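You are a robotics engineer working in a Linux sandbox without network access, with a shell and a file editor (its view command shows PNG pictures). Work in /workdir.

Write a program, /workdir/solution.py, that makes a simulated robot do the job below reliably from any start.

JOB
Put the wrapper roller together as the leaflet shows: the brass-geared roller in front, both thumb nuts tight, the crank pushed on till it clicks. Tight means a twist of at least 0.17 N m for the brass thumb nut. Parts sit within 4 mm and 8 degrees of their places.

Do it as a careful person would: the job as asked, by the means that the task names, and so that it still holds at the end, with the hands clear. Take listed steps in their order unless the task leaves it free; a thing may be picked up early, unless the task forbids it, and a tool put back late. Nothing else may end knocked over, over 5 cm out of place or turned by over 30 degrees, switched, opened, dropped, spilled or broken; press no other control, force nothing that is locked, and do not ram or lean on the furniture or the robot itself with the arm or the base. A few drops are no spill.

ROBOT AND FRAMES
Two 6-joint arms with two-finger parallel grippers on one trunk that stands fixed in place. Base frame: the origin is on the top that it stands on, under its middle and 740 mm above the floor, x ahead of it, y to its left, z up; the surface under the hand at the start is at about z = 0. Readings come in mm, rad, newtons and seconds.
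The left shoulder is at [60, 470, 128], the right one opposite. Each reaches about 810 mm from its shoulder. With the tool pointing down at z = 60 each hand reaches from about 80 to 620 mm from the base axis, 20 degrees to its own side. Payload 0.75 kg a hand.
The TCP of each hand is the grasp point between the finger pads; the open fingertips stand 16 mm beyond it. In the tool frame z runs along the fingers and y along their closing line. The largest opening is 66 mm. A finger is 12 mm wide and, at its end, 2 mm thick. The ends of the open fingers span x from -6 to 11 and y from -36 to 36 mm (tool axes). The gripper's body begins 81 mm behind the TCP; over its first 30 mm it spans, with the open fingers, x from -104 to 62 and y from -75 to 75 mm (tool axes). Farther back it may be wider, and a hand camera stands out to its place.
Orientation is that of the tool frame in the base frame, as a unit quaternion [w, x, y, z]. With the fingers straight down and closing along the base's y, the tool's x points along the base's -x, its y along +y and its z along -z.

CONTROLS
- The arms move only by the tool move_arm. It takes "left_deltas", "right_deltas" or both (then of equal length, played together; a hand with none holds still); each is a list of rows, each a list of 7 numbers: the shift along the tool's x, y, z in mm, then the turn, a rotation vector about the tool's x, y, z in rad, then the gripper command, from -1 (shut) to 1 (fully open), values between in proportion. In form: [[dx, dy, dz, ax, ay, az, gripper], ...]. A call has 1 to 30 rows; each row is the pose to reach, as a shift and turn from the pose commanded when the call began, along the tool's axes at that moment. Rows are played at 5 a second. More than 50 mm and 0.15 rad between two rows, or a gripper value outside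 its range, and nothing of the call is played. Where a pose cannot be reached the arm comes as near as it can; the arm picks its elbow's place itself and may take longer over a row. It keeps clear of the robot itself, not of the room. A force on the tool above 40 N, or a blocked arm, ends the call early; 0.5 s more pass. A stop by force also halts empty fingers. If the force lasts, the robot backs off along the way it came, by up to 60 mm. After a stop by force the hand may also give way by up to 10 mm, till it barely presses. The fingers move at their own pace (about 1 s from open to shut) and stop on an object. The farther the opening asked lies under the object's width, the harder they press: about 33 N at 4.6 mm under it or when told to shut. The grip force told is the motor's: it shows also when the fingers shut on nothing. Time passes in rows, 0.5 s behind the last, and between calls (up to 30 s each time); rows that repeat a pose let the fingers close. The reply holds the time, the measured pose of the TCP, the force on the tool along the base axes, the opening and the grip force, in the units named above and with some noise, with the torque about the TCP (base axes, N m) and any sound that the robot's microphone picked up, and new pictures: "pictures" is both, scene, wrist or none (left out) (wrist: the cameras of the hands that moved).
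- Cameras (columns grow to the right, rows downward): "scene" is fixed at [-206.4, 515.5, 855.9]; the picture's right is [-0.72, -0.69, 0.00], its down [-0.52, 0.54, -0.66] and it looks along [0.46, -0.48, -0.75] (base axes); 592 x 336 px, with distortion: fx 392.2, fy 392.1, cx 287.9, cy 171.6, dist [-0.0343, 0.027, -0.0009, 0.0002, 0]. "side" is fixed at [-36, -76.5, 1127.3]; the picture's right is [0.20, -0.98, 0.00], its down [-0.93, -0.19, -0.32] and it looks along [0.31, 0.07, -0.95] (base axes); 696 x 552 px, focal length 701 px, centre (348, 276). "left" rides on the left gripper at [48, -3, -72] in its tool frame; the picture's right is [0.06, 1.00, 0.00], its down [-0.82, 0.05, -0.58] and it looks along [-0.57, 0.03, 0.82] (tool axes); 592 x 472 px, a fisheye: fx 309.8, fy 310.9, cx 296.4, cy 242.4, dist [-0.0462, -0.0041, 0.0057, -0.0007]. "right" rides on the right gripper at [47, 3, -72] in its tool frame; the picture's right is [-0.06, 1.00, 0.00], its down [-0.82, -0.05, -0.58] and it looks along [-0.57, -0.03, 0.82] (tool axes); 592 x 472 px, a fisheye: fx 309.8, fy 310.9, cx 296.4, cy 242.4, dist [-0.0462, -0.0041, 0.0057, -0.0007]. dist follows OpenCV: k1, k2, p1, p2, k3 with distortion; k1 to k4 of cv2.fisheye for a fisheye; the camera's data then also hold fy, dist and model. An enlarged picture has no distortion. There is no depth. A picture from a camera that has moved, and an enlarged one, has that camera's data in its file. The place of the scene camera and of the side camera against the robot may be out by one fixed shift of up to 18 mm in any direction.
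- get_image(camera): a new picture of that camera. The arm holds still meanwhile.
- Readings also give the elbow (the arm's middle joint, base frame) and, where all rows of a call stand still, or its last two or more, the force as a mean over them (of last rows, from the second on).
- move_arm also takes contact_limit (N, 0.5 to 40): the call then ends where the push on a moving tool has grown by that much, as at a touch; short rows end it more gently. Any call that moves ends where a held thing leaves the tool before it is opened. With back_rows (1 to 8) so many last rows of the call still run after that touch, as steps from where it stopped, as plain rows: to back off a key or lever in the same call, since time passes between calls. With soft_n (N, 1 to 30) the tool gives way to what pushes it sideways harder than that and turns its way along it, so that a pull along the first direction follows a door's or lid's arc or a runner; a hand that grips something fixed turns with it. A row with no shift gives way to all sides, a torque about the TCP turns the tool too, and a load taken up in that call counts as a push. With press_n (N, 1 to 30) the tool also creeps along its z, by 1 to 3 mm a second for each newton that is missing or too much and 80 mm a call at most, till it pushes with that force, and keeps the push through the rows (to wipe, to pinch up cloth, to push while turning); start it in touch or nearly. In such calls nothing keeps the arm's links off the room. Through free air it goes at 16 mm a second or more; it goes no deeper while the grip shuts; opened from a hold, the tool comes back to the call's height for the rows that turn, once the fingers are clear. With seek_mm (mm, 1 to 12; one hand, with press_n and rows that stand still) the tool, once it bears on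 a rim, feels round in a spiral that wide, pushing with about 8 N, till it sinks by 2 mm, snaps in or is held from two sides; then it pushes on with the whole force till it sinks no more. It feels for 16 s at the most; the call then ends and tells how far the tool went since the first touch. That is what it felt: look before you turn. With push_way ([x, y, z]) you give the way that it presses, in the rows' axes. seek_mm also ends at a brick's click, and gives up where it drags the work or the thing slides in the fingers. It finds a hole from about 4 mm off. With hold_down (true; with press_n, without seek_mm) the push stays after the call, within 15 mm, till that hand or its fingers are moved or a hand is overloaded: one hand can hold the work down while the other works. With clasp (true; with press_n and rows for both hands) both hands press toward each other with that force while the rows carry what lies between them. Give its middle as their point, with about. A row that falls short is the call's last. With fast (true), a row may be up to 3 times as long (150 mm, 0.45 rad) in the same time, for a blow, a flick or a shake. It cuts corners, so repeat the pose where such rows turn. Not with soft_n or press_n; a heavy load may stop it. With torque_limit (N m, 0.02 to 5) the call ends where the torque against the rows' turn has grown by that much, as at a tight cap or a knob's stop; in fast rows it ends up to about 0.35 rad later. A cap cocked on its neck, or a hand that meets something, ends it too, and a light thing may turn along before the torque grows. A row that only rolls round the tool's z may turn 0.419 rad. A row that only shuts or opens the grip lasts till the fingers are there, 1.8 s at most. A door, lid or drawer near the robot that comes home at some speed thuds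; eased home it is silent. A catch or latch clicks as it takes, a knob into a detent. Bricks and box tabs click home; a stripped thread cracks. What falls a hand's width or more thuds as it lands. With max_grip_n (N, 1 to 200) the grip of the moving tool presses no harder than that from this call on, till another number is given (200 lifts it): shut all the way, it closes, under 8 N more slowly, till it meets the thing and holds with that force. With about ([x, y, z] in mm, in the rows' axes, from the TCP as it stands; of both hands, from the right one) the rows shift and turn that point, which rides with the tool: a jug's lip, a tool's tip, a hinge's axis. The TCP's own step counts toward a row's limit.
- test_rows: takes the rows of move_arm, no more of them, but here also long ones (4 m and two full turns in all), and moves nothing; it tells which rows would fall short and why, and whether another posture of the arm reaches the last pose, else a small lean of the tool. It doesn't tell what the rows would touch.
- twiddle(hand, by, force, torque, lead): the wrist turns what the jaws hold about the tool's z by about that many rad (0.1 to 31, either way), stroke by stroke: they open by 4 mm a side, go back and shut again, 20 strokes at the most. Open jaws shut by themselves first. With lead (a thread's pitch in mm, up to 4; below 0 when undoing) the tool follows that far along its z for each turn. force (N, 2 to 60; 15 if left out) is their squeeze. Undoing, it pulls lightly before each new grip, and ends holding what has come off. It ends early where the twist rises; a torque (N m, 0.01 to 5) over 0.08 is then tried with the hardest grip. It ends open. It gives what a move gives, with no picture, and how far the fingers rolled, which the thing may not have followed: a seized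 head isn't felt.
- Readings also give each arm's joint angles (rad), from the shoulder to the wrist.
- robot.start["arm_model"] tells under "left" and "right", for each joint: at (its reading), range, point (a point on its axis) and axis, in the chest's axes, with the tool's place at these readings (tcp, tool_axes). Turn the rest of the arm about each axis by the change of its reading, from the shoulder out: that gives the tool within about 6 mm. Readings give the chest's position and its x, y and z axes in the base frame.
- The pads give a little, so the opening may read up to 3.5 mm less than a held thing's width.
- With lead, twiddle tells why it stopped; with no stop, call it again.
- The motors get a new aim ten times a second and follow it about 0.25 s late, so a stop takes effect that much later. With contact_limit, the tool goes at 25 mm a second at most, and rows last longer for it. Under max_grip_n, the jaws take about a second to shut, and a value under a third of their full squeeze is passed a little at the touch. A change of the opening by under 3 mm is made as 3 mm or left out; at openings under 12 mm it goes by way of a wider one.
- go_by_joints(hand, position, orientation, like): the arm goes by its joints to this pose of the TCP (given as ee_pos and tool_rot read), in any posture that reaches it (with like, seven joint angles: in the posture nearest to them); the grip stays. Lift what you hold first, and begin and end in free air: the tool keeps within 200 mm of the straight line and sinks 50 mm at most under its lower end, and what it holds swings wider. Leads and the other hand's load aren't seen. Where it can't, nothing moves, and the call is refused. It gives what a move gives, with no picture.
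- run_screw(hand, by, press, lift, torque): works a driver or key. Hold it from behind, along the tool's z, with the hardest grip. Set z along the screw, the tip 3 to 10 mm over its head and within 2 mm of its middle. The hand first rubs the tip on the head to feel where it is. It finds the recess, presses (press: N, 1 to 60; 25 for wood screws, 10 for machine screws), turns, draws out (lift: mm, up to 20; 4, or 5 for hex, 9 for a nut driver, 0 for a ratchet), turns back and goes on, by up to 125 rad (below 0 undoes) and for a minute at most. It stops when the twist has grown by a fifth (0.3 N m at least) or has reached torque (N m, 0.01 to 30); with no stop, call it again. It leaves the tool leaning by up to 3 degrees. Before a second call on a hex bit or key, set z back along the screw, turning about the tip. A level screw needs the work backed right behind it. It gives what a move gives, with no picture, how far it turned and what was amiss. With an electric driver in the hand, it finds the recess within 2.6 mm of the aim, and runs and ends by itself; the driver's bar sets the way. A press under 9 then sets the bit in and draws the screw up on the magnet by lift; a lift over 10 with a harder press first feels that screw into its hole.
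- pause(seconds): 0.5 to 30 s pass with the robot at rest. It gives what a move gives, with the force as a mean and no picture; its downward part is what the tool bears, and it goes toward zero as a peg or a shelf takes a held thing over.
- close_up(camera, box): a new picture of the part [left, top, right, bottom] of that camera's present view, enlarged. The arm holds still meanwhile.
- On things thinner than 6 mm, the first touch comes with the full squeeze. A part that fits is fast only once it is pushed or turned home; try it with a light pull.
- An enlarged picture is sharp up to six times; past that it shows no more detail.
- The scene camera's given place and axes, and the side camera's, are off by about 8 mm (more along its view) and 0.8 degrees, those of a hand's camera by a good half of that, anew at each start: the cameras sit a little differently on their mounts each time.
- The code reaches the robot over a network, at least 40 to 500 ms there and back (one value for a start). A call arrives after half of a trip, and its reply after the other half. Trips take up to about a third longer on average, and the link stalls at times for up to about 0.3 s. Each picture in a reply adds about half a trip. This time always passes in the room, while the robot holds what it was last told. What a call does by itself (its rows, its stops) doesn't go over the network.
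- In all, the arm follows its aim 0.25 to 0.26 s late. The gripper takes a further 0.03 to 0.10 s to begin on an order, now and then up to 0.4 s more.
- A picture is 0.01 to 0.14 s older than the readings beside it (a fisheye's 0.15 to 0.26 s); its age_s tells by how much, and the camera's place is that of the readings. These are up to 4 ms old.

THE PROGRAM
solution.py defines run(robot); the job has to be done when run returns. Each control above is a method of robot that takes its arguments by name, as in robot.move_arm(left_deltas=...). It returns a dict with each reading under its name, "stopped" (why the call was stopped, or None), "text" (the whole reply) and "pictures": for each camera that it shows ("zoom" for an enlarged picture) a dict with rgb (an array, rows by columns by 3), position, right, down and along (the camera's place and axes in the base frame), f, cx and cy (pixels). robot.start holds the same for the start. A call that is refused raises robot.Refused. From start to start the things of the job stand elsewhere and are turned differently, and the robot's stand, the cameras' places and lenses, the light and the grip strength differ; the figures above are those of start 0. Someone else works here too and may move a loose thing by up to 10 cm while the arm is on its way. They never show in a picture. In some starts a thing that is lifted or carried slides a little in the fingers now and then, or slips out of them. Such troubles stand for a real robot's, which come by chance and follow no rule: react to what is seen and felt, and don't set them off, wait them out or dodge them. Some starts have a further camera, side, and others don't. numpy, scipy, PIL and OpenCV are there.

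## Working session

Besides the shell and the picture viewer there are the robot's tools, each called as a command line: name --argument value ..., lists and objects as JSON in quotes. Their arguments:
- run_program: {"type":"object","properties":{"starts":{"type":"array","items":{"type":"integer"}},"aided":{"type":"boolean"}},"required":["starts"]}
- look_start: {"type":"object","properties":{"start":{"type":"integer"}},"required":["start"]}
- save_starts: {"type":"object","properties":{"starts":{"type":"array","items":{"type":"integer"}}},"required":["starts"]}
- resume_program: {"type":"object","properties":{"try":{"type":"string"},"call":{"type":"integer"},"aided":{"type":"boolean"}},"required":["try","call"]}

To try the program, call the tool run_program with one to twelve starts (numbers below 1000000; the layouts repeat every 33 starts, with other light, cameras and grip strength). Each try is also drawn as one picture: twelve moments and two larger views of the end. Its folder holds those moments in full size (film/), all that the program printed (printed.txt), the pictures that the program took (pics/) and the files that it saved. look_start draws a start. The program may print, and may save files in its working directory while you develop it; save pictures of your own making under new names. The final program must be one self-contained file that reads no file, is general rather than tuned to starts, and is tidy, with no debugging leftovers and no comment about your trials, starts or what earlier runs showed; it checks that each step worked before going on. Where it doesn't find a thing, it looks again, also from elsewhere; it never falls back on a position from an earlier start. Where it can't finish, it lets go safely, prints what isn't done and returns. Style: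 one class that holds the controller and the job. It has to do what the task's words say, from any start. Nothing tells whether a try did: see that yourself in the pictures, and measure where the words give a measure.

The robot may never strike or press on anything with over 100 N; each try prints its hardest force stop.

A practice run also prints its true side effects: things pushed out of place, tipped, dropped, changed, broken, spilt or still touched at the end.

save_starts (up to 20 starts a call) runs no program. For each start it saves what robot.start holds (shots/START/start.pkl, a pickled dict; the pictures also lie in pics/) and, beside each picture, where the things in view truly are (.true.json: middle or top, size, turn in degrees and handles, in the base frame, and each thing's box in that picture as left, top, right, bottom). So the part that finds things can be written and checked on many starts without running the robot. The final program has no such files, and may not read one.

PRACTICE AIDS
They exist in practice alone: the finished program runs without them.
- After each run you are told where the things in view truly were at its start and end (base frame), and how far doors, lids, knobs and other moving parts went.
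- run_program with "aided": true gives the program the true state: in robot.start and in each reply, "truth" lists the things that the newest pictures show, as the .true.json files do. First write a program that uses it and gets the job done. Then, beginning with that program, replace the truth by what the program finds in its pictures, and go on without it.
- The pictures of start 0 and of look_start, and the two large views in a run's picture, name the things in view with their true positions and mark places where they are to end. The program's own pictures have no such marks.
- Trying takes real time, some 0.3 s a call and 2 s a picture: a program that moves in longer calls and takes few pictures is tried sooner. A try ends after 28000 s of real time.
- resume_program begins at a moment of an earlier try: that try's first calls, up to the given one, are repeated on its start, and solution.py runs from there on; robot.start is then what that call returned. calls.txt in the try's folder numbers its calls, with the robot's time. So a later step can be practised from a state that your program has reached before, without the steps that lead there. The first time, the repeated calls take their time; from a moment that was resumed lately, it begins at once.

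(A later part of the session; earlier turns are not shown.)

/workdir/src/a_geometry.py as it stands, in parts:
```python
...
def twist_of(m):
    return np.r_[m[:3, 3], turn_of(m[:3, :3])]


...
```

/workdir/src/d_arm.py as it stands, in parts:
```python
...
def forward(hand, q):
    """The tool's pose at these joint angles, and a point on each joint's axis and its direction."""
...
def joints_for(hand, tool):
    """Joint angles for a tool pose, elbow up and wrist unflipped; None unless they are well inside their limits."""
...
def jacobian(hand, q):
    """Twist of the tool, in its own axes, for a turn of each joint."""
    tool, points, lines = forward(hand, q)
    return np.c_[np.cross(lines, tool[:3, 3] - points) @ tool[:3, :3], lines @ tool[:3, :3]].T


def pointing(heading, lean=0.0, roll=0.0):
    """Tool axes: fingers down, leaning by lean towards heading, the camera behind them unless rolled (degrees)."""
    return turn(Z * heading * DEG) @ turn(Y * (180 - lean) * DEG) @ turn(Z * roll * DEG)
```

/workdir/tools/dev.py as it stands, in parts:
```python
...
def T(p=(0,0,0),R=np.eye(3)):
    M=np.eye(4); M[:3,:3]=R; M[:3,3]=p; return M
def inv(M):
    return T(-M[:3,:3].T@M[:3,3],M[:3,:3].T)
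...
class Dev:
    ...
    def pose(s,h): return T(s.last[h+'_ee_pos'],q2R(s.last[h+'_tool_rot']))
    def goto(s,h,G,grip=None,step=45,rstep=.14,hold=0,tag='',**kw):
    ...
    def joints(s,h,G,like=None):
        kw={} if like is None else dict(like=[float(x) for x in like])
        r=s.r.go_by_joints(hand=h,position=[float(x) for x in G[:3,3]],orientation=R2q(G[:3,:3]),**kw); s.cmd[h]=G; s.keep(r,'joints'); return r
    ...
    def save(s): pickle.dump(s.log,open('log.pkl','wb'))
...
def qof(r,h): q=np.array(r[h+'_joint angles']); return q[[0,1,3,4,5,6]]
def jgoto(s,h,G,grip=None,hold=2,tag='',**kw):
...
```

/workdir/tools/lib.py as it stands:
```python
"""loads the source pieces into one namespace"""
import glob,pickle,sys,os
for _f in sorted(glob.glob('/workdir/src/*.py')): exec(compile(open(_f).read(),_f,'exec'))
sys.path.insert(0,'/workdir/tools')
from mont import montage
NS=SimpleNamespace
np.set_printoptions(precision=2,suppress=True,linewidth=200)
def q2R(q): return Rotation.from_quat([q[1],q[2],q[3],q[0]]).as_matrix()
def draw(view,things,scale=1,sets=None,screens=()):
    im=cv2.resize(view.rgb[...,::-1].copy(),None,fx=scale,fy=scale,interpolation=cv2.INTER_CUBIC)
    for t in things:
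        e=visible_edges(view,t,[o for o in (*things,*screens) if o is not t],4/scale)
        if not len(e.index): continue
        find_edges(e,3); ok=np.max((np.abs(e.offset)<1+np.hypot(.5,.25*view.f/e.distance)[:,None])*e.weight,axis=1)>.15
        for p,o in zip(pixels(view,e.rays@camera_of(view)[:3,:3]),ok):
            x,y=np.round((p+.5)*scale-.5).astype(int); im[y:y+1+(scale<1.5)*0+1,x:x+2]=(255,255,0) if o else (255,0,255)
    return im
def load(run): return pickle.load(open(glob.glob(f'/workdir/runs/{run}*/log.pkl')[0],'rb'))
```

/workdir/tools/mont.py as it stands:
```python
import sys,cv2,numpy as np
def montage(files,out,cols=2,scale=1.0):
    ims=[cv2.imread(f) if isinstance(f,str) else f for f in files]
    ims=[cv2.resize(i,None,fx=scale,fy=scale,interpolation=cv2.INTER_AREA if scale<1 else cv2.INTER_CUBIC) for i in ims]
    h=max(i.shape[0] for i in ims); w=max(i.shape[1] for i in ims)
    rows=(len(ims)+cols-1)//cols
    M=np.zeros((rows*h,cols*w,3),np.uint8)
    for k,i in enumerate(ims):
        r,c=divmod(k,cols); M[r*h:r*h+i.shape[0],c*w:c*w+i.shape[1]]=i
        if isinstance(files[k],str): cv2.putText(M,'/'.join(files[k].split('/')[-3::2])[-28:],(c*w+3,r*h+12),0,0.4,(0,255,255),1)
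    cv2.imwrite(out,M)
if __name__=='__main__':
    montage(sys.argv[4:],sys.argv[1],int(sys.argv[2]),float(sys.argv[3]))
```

run_program --starts '[4]'

```text
start 4: the program ran to its end; ended at 74 s after 66 calls; force stops 1, the hardest at 48 N; side effects: none; picture: runs/010_start4/film.png
truly, at the start (base frame, mm): steel flour pan middle [262.0, 386.0, 18.0], turned 109.0 degrees; white wiper bar middle [515.0, -290.0, 23.0], turned -90.0 degrees; drive roller middle [490.0, 281.0, 25.0], turned 0.0 degrees; blue bearing block middle [132.0, 184.0, 15.0], turned 50.0 degrees; white wiper bar middle [470.0, -290.0, 23.0], turned -90.0 degrees; idler roller middle [420.0, 292.0, 25.0], turned 0.0 degrees; blue bearing block middle [238.0, 39.0, 23.0], turned 166.0 degrees; yellow hopper middle [243.0, -422.0, 26.0], turned 97.0 degrees; grey gear guard middle [375.0, -195.0, 58.0], turned -90.0 degrees; brass thumb nut middle [275.0, -129.0, 17.0], turned -13.0 degrees; brass thumb nut middle [269.0, -204.0, 17.0], turned 75.0 degrees; crank middle [400.0, -317.0, 19.0], turned 0.0 degrees; delivery label middle [295.0, -650.0, 75.0], turned -90.0 degrees; label feeder middle [321.0, -650.0, 38.0], turned -90.0 degrees; red roller frame middle [415.0, 14.0, 77.0], turned -90.0 degrees; prawn dumpling pack middle [125.0, -665.0, 20.0], turned -87.0 degrees
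truly, at the end (base frame, mm): steel flour pan middle [262.0, 386.0, 18.0], turned 109.0 degrees; white wiper bar middle [515.0, -290.0, 23.0], turned -90.0 degrees; drive roller middle [490.0, 281.0, 25.0], turned 0.0 degrees; blue bearing block middle [132.0, 184.0, 15.0], turned 50.0 degrees; white wiper bar middle [470.0, -290.0, 23.0], turned -90.0 degrees; idler roller middle [420.0, 292.0, 25.0], turned 0.0 degrees; blue bearing block middle [238.0, 39.0, 23.0], turned 166.0 degrees; yellow hopper middle [243.0, -422.0, 26.0], turned 97.0 degrees; grey gear guard middle [375.0, -195.0, 58.0], turned -90.0 degrees; brass thumb nut middle [275.0, -129.0, 17.0], turned -13.0 degrees; brass thumb nut middle [269.0, -204.0, 17.0], turned 75.0 degrees; crank middle [400.0, -317.0, 19.0], turned 0.0 degrees; green drying board middle [385.0, 0.0, 11.0], turned -90.0 degrees; red roller frame middle [415.0, 14.0, 77.0], turned -90.0 degrees; label feeder middle [321.0, -650.0, 38.0], turned -90.0 degrees; delivery label middle [295.0, -650.0, 75.0], turned -90.0 degrees
STOP stopped in row 3 (right hand): the force on the tool passed its limit at 48 N (the readings are from after the stop); the commanded pose is now the measured one
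```

```bash
cd /workdir; grep -v '^left\|chest\|elbow' runs/010_start4/out.txt
```

```text
lag [-3.2 -3.  -5.7]
0 1 [1.2 1.5 0.4] [-6.5, -6.7, -3.9] 4.6
0 2 [1.9 2.1 0.8] [-7.3, -5.9, -3.7] 5.5
0 3 [2.9 2.7 1.3] [-7.7, -6.1, -3.2] 6.3
0 4 [4.3 2.7 1.6] [-7.6, -5.2, -2.2] 7.2
0 6 [6.6 2.8 2.2] [-7.6, -7.0, -2.9] 8.0
0 8 [8.4 2.5 1.9] [-7.7, -5.7, -2.7] 8.8
0 6 [8.8 2.5 2.2] [-2.2, -2.6, 0.1] 9.7
0 4 [8.8 2.6 2.2] [1.7, 2.0, 2.2] 10.5
0 3 [8.8 2.9 0.8] [4.5, 4.8, 2.9] 11.4
0 2 [ 8.5  2.6 -0.1] [5.1, 4.3, 3.4] 12.2
0 1 [ 8.   2.1 -1.5] [5.5, 4.6, 1.5] 13.1
0 0 [ 7.3  1.9 -3.3] [7.0, 5.4, 3.1] 14.1
0 -2 [ 5.4  2.  -4.5] [8.4, 7.5, 2.2] 14.9
0 0 [ 5.2  1.9 -4.5] [2.0, 1.2, -1.4] 15.8
1 1 [ 5.2  2.  -4.3] [0.7, 0.6, -1.6] 16.6
1 2 [ 4.8  1.5 -4. ] [-1.7, -2.0, -3.0] 17.5
1 3 [ 4.6  1.8 -3.8] [-1.9, -2.3, -3.1] 18.3
1 4 [ 4.8  2.7 -1.6] [-2.5, -4.7, -4.4] 19.2
1 6 [4.5 4.6 1.2] [-6.8, -6.7, -3.8] 20.0
1 8 [4.1 6.8 1.4] [-5.4, -7.0, -3.6] 20.9
1 6 [3.9 6.6 1.7] [-4.0, -5.9, -3.8] 21.8
1 4 [4.4 7.1 1.8] [2.6, 3.8, 2.8] 22.6
1 3 [4.4 7.1 1.7] [3.9, 4.1, 3.5] 23.5
1 2 [4.4 7.1 1.6] [3.1, 4.2, 3.0] 24.4
1 1 [4.2 6.7 0.3] [5.7, 5.0, 2.3] 25.2
1 0 [ 3.7  6.3 -0.5] [5.3, 5.7, 1.9] 26.1
1 -2 [ 4.7  3.7 -4.1] [7.1, 8.2, 2.3] 27.0
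1 0 [ 4.5  3.3 -4.1] [-0.1, 0.5, -1.0] 27.9
2 1 [ 4.4  3.3 -4. ] [2.3, 1.7, -1.1] 28.7
2 2 [ 3.7  2.4 -3.9] [-1.0, -0.9, -3.4] 29.5
2 3 [ 3.8  2.6 -1.9] [-1.8, -2.4, -4.3] 30.4
2 4 [ 3.6  2.3 -1.7] [-1.7, -1.3, -3.9] 31.2
2 6 [ 3.6  2.2 -1.1] [-1.0, -1.2, -4.2] 32.1
2 8 [3.4 2.2 1.4] [-0.9, -1.4, -3.6] 33.0
2 6 [4.2 2.9 1.5] [2.3, 2.7, 0.8] 33.8
2 4 [4.9 3.7 2. ] [5.3, 5.2, 2.0] 34.7
2 3 [5.1 3.8 2. ] [2.9, 1.6, 0.2] 35.6
2 2 [5.6 4.1 0.8] [5.7, 6.6, 1.8] 36.4
2 1 [ 5.   3.6 -1.5] [5.7, 5.5, 2.5] 37.3
2 0 [ 5.1  3.7 -1.5] [5.1, 5.1, 2.2] 38.2
2 -2 [ 5.3  4.  -2.7] [6.0, 5.8, 2.4] 39.0
2 0 [ 4.9  3.5 -2.8] [1.7, 1.7, -0.9] 39.9
pause [ 4.9  3.3 -2.9] [3.9, 4.0, 1.3]
z 40 [ 304.5 -280.5   41.6] [0.3, 0.4, 2.6] None
z 36 [ 304.4 -280.5   38.2] [-0.2, 1.0, 3.0] None
z 33 [ 304.7 -280.    35.4] [1.0, -0.8, 1.7] None
z 30 [ 304.7 -280.3   32.6] [0.9, -1.0, 2.8] None
z 28 [ 304.8 -280.2   31.4] [0.4, 1.5, 2.1] None
z 26 [ 304.  -280.6   29. ] [0.4, 0.2, 1.6] None
z 24 [ 304.2 -280.7   26.2] [0.8, -0.8, 2.4] None
z 22 [ 304.2 -280.6   24.6] [1.6, 0.2, 6.6] None
z 20 [ 304.2 -280.6   24.5] [-1.1, -1.3, 12.3] None
z 18 [ 304.2 -280.6   24.5] [-1.8, -2.1, 17.9] None
z 15 [ 304.2 -280.6   24.4] [-3.8, -3.5, 23.2] None
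z 12 [ 304.2 -280.6   24.3] [-6.3, -5.4, 32.2] None
z 8 [ 306.  -282.1   24.7] [0.3, -0.4, 0.3] stopped in row 3 (right hand): the force on the tool passed its limit at 48 N (the readings are from after the stop); the commanded pose is now the measured one
z 15 [ 305.7 -281.1   24.5] [-2.5, -7.4, 23.1] None
z 22 [ 305.6 -281.    24.6] [2.8, -2.2, 8.2] None
z 30 [ 297.7 -280.9   25.3] [2.6, 1.7, -2.9] None
z 40 [ 295.7 -282.4   35. ] [-0.2, -0.1, -4.8] None
time_s: 69.8
right_ee_pos: [295.8, -282.2, 35.2]
right_tool_rot: [-0.01, -0.341, 0.94, -0.005]
right_ft_force: [1.2, -0.3, -5.0]
right_mean force: [0.44, -0.4, -4.25]
right_ft_torque: [0.0, -0.06, -0.04]
right_finger_gap: 0.0
right_grip_force: 0.0
right_joint angles: [0.674, 0.049, 0.0, 2.208, -0.002, 0.909, -0.023]
right joints allow a turn about the tool's z of: [2.967, -2.967]
stops so far: 1, the hardest at 48 N
time_s: 72.6
right_ee_pos: [300.9, -278.0, 24.5]
right_tool_rot: [0.005, -0.342, 0.94, 0.001]
right_ft_force: [0.1, -0.3, 7.1]
right_mean force: [-0.88, -0.99, 7.95]
right_ft_torque: [-0.02, -0.05, -0.12]
right_finger_gap: 0.0
right_grip_force: 0.0
right_joint angles: [0.674, 0.073, 0.0, 2.22, -0.002, 0.838, -0.024]
right joints allow a turn about the tool's z of: [2.967, -2.967]
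stops so far: 1, the hardest at 48 N
[-5.4 -4.5 -9.3]
```

```bash
cd /workdir; grep -i 'touch\|contact\|stopp' runs/010_start4/out.txt | tail -2; tail -5 runs/010_start4/calls.txt; cat > /tmp/t.py <<'E'
import sys; sys.path.insert(0,'/workdir/tools')
from params import *
def qm(st,h): return np.array(st[h+'_joint angles'])[[0,1,3,4,5,6]]
L=load('010'); h='right'
print(L[-3]['reply']['text'][:200], L[-3]['reply']['stopped'])
prev=None
for e in L[1:16]:
    q=qm(e['state'],h); qc=joints_for(h,e['cmd'][h]); J=jacobian(h,q); T=forward(h,q)[0]
    w=np.r_[T[:3,:3].T@e['state'][h+'_ft_force'],T[:3,:3].T@e['state'][h+'_ft_torque']*1000]; tau=J.T@w/1000
    print(((q-qm(L[1]['state'],h))*1000).round(0),((qc-q)*1000).round(0),tau.round(2))
import matplotlib
E
python3 /tmp/t.py 2>&1 | head -17; cat > /tmp/t2.py <<'E'
import sys; sys.path.insert(0,'/workdir/tools')
from params import *
def qm(st,h): return np.array(st[h+'_joint angles'])[[0,1,3,4,5,6]]
for run in ('009_start2','009_start4','009_start10'):
  L=load(run)
  for h in HANDS:
    O=[];S=[];Q=[];TA=[]
    for a,e in zip(L,L[1:]):
        if e['tag']!='move': continue
        q=qm(e['state'],h); dq=q-qm(a['state'],h)
        if np.abs(dq).max()<.02: continue
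        qc=joints_for(h,e['cmd'][h])
        if qc is None: continue
        J=jacobian(h,q); T=forward(h,q)[0]; w=np.r_[T[:3,:3].T@e['state'][h+'_ft_force'],T[:3,:3].T@e['state'][h+'_ft_torque']*1000]
        O.append(qc-q); S.append(np.where(np.abs(dq)>.04,np.sign(dq),0)); TA.append(J.T@w/1000)
    O=np.array(O)*1000; S=np.array(S); TA=np.array(TA)
    up=np.array([O[S[:,j]>0,j].mean() for j in range(6)]); dn=np.array([O[S[:,j]<0,j].mean() for j in range(6)])
    sd=np.array([np.r_[O[S[:,j]>0,j]-up[j],O[S[:,j]<0,j]-dn[j]].std() for j in range(6)])
    print(run[-2:],h[0],'b',((up+dn)/2).round(1),'d',((up-dn)/2).round(1),'sd',sd.round(1),'K',np.array([np.polyfit(O[:,j]/1000,TA[:,j],1)[0] for j in range(6)]).round(0),'t0',np.array([np.polyfit(O[:,j]/1000,TA[:,j],1)[1] for j in range(6)]).round(2))
E
python3 /tmp/t2.py
```

```text
z 8 [ 306.  -282.1   24.7] [0.3, -0.4, 0.3] stopped in row 3 (right hand): the force on the tool passed its limit at 48 N (the readings are from after the stop); the commanded pose is now the measured one
62 67.7 s move_arm
63 68.9 s move_arm
64 69.8 s move_arm
65 72.6 s move_arm
66 73.9 s move_arm
time_s: 69.8
left_ee_pos: [307.1, 285.2, 275.2]
left_tool_rot: [-0.008, 0.0, 1.0, 0.005]
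left_ft_force: [-0.1, -0.7, -0.9]
left_mean force: [-0.13, 0.03, 0.04]
left_ft_torque: [0.03, 0.01, -0.01]
left None
[0. 0. 0. 0. 0. 0.] [ -4.   4. -23.  10.   1.  -9.] [0.12 1.05 3.19 0.08 2.06 0.08]
[  0.   7. -11.   1.   3.  -6.] [ -5.  -0. -16.   9.  -1.  -5.] [-0.16  1.17  3.1  -0.06  1.89  0.08]
[  0.  11. -18.   1.   5.  -7.] [ -7.  -2. -13.  10.  -1.  -5.] [0.34 1.1  3.05 0.17 1.91 0.12]
[  0.  14. -25.   1.   8. -11.] [ -8.  -2. -10.  10.  -3.  -3.] [0.47 0.79 2.92 0.19 1.94 0.06]
[ -4.  16. -30.   3.  12. -12.] [-6. -1. -9.  8. -6. -3.] [0.71 0.37 2.46 0.31 1.78 0.08]
[ -5.  25. -46.   3.  19. -16.] [ -8.  -5.  -1.   9. -10.  -3.] [0.13 0.58 2.88 0.03 2.01 0.04]
[ -9.  30. -51.   3.  20. -19.] [-7. -4. -4.  9. -8. -3.] [0.56 0.58 2.68 0.27 1.88 0.09]
[ -9.  30. -53.   3.  20. -21.] [ -4. -10.   6.   9. -11.   2.] [-0.2  -0.24  0.67 -0.1   0.71  0.04]
[ -9.  30. -53.   3.  20. -21.] [ -1. -15.  14.   8. -14.   6.] [ 0.12 -0.79 -1.14  0.01 -0.49 -0.02]
[ -9.  30. -48.   3.  15. -21.] [  1. -18.  13.   8. -10.   7.] [ 0.18 -0.86 -2.16  0.06 -1.29 -0.05]
t2 l b [ 0.8 -9.6  9.  -0.9 -8.1  1.9] d [ 2.8  3.5 -2.2 -0.8 -4.5  4.2] sd [ 4.4 14.1 33.1  3.7 15.7  4.1] K [-15.  29. -14.   6.  -8.  -7.] t0 [ 0.06  0.58  0.68 -0.05  0.45  0.  ]
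t2 r b [ -6.7 -10.9  -5.2  16.6   0.3  -3.6] d [2.8 7.9 6.6 1.7 2.  5.9] sd [ 4.1  4.9 11.5  1.9  6.9  4.5] K [ -35.   59. -111.   16.   29.   -7.] t0 [-0.31  0.9  -0.46 -0.22  0.25 -0.03]
t4 l b [ -3.4 -10.3   6.8   3.7  -6.2  -1.2] d [ 1.   6.9  3.3 -0.8 -0.4  3.8] sd [ 4.2  6.7 11.9  2.3  8.2  4.7] K [ -2.  25. -38.  -2. -15.  -9.] t0 [ 0.11  0.7   0.87 -0.02  0.41 -0.01]
t4 r b [ -4.4 -15.5   2.   11.6  -5.3  -0.1] d [ 1.9  5.2  2.4  0.9 -0.3  6.2] sd [ 3.8  7.2 13.5  2.1  8.6  4.1] K [ -4.  34. -40.   0. -51. -11.] t0 [-0.16  0.92  0.41  0.01  0.04 -0.01]
10 l b [-0.6 -9.1  4.7  0.2 -4.1  1.7] d [ 1.2  7.6  2.9  0.3 -2.8  5.1] sd [3.6 5.7 8.6 4.  4.9 3. ] K [  -9.   41.  -55.   -3. -139.  -16.] t0 [ 0.14  0.65  0.32  0.04 -0.52  0.03]
10 r b [ 0.6 -0.3 -4.3 -0.9  0.   3.1] d [ 2.   7.1  5.8 -2.  -0.7  5.6] sd [4.7 5.7 9.2 4.8 5.1 5. ] K [ -48.   20. -131.   -0.  -44.  -10.] t0 [-0.07  0.48 -0.21 -0.02  0.32  0.03]
```

```bash
cd /workdir; cat > solution.py <<'E'
import sys; sys.path.insert(0,'/workdir/tools')
from dev import *
import lib
def run(robot):
    d=Dev(robot); h='right'; f=open('out.txt','w')
    def P(*a): print(*a,file=f)
    np.set_printoptions(precision=1,suppress=True,linewidth=200)
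    def q():
        a=qof(d.last,h); J=lib.jacobian(h,a); e=lib.twist_of(inv(lib.forward(h,a)[0])@d.pose(h))
        return a+np.linalg.solve(J[:3].T@J[:3]/.1**2+np.eye(6)/.0006**2,J[:3].T@e[:3]/.1**2)
    try:
        G=T((330,-400,280),lib.pointing(10,0,0)); r=d.joints(h,G,like=r0 if (r0:=None) else None); P('joints',r['time_s'],(lib.joints_for(h,G)-q())*1000,r[h+'_ft_force'])
        G=T((400,-130,200),lib.pointing(45,10,0)); d.jgoto(h,G,grip=-1,hold=0); q0=lib.joints_for(h,G)
        for k in range(4):
            P('hold',(q0-q())*1000,d.last[h+'_ft_force']); d.goto(h,G.copy(),hold=2*k)
        for j in range(6):
            L=[]
            for k in (10,20,30,40,30,25,20,15,10,0,-10,-20,-10,-5,0,5,10):
                qc=q0.copy(); qc[j]+=k/1000; d.goto(h,lib.forward(h,qc)[0]); L.append((k,round((q()-q0)[j]*1000,1)))
            P(j,' '.join(f'{a}:{b}' for a,b in L),'|',(q()-qc)*1000)
    finally: d.save()
E
```

```text
(no output)
```

run_program --starts '[4]' --aided true

```text
start 4: the program ran to its end; ended at 97 s after 108 calls; force stops 0; side effects: none; picture: runs/011_start4/film.png
truly, at the start (base frame, mm): steel flour pan middle [262.0, 386.0, 18.0], turned 109.0 degrees; white wiper bar middle [515.0, -290.0, 23.0], turned -90.0 degrees; drive roller middle [490.0, 281.0, 25.0], turned 0.0 degrees; blue bearing block middle [132.0, 184.0, 15.0], turned 50.0 degrees; white wiper bar middle [470.0, -290.0, 23.0], turned -90.0 degrees; idler roller middle [420.0, 292.0, 25.0], turned 0.0 degrees; blue bearing block middle [238.0, 39.0, 23.0], turned 166.0 degrees; yellow hopper middle [243.0, -422.0, 26.0], turned 97.0 degrees; grey gear guard middle [375.0, -195.0, 58.0], turned -90.0 degrees; brass thumb nut middle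 [275.0, -129.0, 17.0], turned -13.0 degrees; brass thumb nut middle [269.0, -204.0, 17.0], turned 75.0 degrees; crank middle [400.0, -317.0, 19.0], turned 0.0 degrees; delivery label middle [295.0, -650.0, 75.0], turned -90.0 degrees; label feeder middle [321.0, -650.0, 38.0], turned -90.0 degrees; red roller frame middle [415.0, 14.0, 77.0], turned -90.0 degrees; prawn dumpling pack middle [125.0, -665.0, 20.0], turned -87.0 degrees
truly, at the end (base frame, mm): steel flour pan middle [262.0, 386.0, 18.0], turned 109.0 degrees; white wiper bar middle [515.0, -290.0, 23.0], turned -90.0 degrees; drive roller middle [490.0, 281.0, 25.0], turned 0.0 degrees; blue bearing block middle [132.0, 184.0, 15.0], turned 50.0 degrees; white wiper bar middle [470.0, -290.0, 23.0], turned -90.0 degrees; idler roller middle [420.0, 292.0, 25.0], turned 0.0 degrees; blue bearing block middle [238.0, 39.0, 23.0], turned 166.0 degrees; yellow hopper middle [243.0, -422.0, 26.0], turned 97.0 degrees; grey gear guard middle [375.0, -195.0, 58.0], turned -90.0 degrees; brass thumb nut middle [275.0, -129.0, 17.0], turned -13.0 degrees; brass thumb nut middle [269.0, -204.0, 17.0], turned 75.0 degrees; crank middle [400.0, -317.0, 19.0], turned 0.0 degrees; red roller frame middle [415.0, 14.0, 77.0], turned -90.0 degrees; green drying board middle [385.0, 0.0, 11.0], turned -90.0 degrees; wrapper roller leaflet middle [637.0, 0.0, 133.0], turned -90.0 degrees
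```

```bash
cd /workdir; cat runs/011_start4/out.txt
```

```text
joints 1.1 [ 4.6 -0.2 -2.3 -1.4 -1.7  7.1] [0.6, -0.4, 3.3]
hold [  3.8   3.8 -34.9  -1.8   3.4  -5. ] [-6.1, -5.7, -2.6]
hold [  3.4   0.4 -30.8  -2.    3.2  -3. ] [-6.7, -5.5, -3.2]
hold [  3.8  -0.2 -28.3  -2.8   3.1  -2. ] [-6.1, -6.3, -2.6]
hold [  3.8  -0.3 -28.1  -2.8   3.3  -2. ] [-6.3, -5.4, -2.3]
0 10:0.1 20:11.0 30:22.7 40:33.8 30:33.8 25:29.3 20:24.2 15:19.7 10:14.5 0:2.5 -10:-4.5 -20:-15.0 -10:-15.2 -5:-13.3 0:-5.7 5:-1.1 10:3.6 | [-6.4 12.  11.2 -0.   0.7 -2. ]
1 10:15.9 20:25.8 30:37.6 40:51.5 30:51.9 25:51.8 20:51.9 15:51.3 10:46.7 0:37.6 -10:25.9 -20:14.4 -10:14.0 -5:14.1 0:14.1 5:17.4 10:18.3 | [ 1.7  8.3  5.5  2.   0.5 -2. ]
2 10:15.9 20:26.7 30:31.0 40:36.1 30:36.8 25:33.2 20:28.5 15:21.7 10:20.5 0:2.5 -10:-1.9 -20:-7.6 -10:-9.1 -5:-4.9 0:-0.3 5:7.0 10:8.5 | [ 0.4 18.3 -1.5  2.3 -0.3 -2. ]
3 10:10.3 20:17.3 30:26.3 40:33.4 30:33.5 25:28.4 20:23.4 15:17.4 10:16.3 0:2.3 -10:-1.9 -20:-16.9 -10:-8.8 -5:-8.7 0:0.2 5:0.2 10:7.2 | [ 0.2 17.5  8.9 -2.8 -3.6 -2. ]
4 10:9.1 20:20.7 30:29.8 40:39.7 30:36.5 25:29.4 20:24.2 15:18.6 10:18.4 0:3.8 -10:-0.0 -20:-12.3 -10:-13.9 -5:-5.0 0:1.2 5:1.4 10:10.5 | [-0.8 16.2  8.8  2.8  0.5 -3. ]
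5 10:-2.0 20:9.0 30:21.0 40:33.0 30:33.0 25:33.0 20:19.0 15:19.0 10:14.0 0:5.0 -10:-5.0 -20:-14.0 -10:-16.0 -5:-12.0 0:-12.0 5:-5.0 10:0.0 | [ -0.7  15.5   9.9  -0.1  -0.1 -10. ]
```

```bash
cd /workdir && ls && wc -l src/*.py tools/*.py && cat src/a_geometry.py
```

```text
pics
runs
shots
solution.py
src
start0
tools
v
  153 src/a_geometry.py
   39 src/b_parts.py
  208 src/c_vision.py
   50 src/d_arm.py
   80 tools/dev.py
   18 tools/lib.py
   13 tools/mont.py
   35 tools/params.py
   46 tools/shapefit.py
    9 tools/truth.py
  651 total
import itertools
from types import SimpleNamespace

import cv2
import numpy as np
from scipy.spatial import ConvexHull
from scipy.spatial.transform import Rotation

# ---------------------------------------------------------------- poses (4 x 4, mm and rad)

X, Y, Z = np.eye(3)
DEG = np.pi / 180


def unit(v):
    v = np.asarray(v, float)
    return v / (np.linalg.norm(v, axis=-1, keepdims=True) + 1e-12)


def turn(vector):
    return cv2.Rodrigues(np.asarray(vector, float))[0]


def turn_of(matrix):
    return Rotation.from_matrix(matrix).as_rotvec()


def pose(place=(0, 0, 0), axes=np.eye(3)):
    m = np.eye(4)
    m[:3, :3], m[:3, 3] = axes, place
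    return m


def inverse(m):
    return pose(-m[:3, :3].T @ m[:3, 3], m[:3, :3].T)


def apply(m, points):
    return np.asarray(points, float) @ m[:3, :3].T + m[:3, 3]


def moved(m, shift):
    return pose(m[:3, 3] + shift, m[:3, :3])


def step(twist):
    return pose(twist[:3], turn(twist[3:]))


def twist_of(m):
    return np.r_[m[:3, 3], turn_of(m[:3, :3])]


def adjoint(m):
    axes = m[:3, :3]
    return np.block([[axes, np.cross(m[:3, 3], axes.T).T], [np.zeros((3, 3)), axes]])


def spread(mm, degrees):
    """Covariance of a pose from its standard deviations along and about its own axes."""
    return np.diag(np.r_[np.ones(3) * mm, np.ones(3) * degrees * DEG] ** 2)


# ---------------------------------------------------------------- shapes: unions of convex solids

def box(xs, ys, zs):
    return np.array(list(itertools.product(xs, ys, zs)), float)


def prism(profile, ys):
    """A convex (x, z) profile drawn out along y."""
    return np.array([(x, y, z) for x, z in profile for y in ys], float)


def ring(axis, at, radius, centre=(0, 0, 0), sides=32):
    angle = np.arange(sides) * 2 * np.pi / sides
    points = np.c_[np.full(sides, at), radius * np.cos(angle), radius * np.sin(angle)]
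    return np.roll(points, axis, axis=1) + centre


def barrel(axis, profile, centre=(0, 0, 0), sides=32):
    """A convex solid of revolution from (place along the axis, radius) pairs."""
    return np.vstack([ring(axis, at, radius, centre, sides) for at, radius in profile])


def depth_in(form, points):
    """How deep each point lies in the shape; below zero outside."""
    heights = points @ form.planes[:, :3].T + form.planes[:, 3]
    return -np.maximum.reduceat(heights, form.starts, axis=1).min(axis=1)


def shape(solids, marks=(), colour=None, pitch=1.5):
    """Planes for hiding and collision, and points along the visible edges for fitting.

    marks are (closed loop, face normal) pairs for the rims of holes."""
    planes, edges, corners = [], [], []
    for points in solids:
        hull, first = ConvexHull(points), sum(map(len, corners))
        normals = hull.equations[:, :3]
        planes.append(np.unique(hull.equations.round(5), axis=0))
        corners.append(points)
        for face, k in np.ndindex(hull.neighbors.shape):
            other = hull.neighbors[face, k]
            if other > face and normals[face] @ normals[other] < 0.9999:
                edges.append((*(np.delete(hull.simplices[face], k) + first), normals[face], normals[other]))
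    solid_corners = np.vstack(corners)
    for loop, normal in marks:
        first = sum(map(len, corners))
        corners.append(loop)
        edges += [(first + k, first + (k + 1) % len(loop), normal, normal) for k in range(len(loop))]
    form = SimpleNamespace(planes=np.vstack(planes), starts=np.cumsum([0] + [len(p) for p in planes[:-1]]),
                           corners=solid_corners, low=solid_corners.min(axis=0), high=solid_corners.max(axis=0),
                           solids=solids, colour=colour, vertices=np.vstack(corners))
    tail, head, one, two = (np.array(column) for column in zip(*edges))
    span = form.vertices[head] - form.vertices[tail]
    length = np.linalg.norm(span, axis=1)
    count = np.maximum(1, np.round(length / pitch)).astype(int)
    edge = np.repeat(np.arange(len(count)), count)
    share = np.concatenate([(np.arange(n) + 0.5) / n for n in count])
    points = form.vertices[tail[edge]] + span[edge] * share[:, None]
    one, two = one[edge].astype(float), two[edge].astype(float)
    cosine = np.sum(one * two, axis=1, keepdims=True)
    into_one, into_two = unit(one * cosine - two), unit(two * cosine - one)
    hidden_one = depth_in(form, points + 0.3 * into_one + 0.05 * one) > 0
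    hidden_two = depth_in(form, points + 0.3 * into_two + 0.05 * two) > 0
    bare = np.where(hidden_one[:, None], two, one)
    beyond = points - 0.3 * np.where(hidden_one[:, None], into_two, into_one)
    joint = hidden_one | hidden_two
    crease = depth_in(form, beyond + 0.1 * bare) > 0
    keep = ~joint | (crease & ~(hidden_one & hidden_two))
    form.smooth = ((cosine[:, 0] > 0.93) & (cosine[:, 0] < 0.99999))[keep]
    form.one = np.where(joint[:, None], bare, one)[keep]
    form.two = np.where(joint[:, None], bare, two)[keep]
    form.points, form.along, form.length = points[keep], unit(span)[edge][keep], (length / count)[edge][keep]
    form.rank = np.arange(keep.sum()) * 0.618034 % 1
    form.link = (tail[edge][keep], head[edge][keep], share[keep])  # DEV
    return form


def first_hit(form, origin, rays):
    """Distance along each unit ray to where it enters the shape; infinite for a miss."""
    with np.errstate(divide='ignore', invalid='ignore'):
        a, b = (form.low - origin) / rays, (form.high - origin) / rays
        near = np.minimum(a, b).max(axis=1) < np.maximum(a, b).min(axis=1)
        slope = (rays[near] @ form.planes[:, :3].T).astype(np.float32)
        reach = (-(form.planes[:, :3] @ origin + form.planes[:, 3] + 0.04)).astype(np.float32) / slope
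    enter = np.maximum.reduceat(np.where(slope < 0, reach, -np.inf), form.starts, axis=1)
    leave = np.minimum.reduceat(np.where(slope >= 0, reach, np.inf), form.starts, axis=1)
    distance = np.full(len(rays), np.inf)
    distance[near] = np.where((enter < leave) & (enter > 0), enter, np.inf).min(axis=1, initial=np.inf)
    return distance
```

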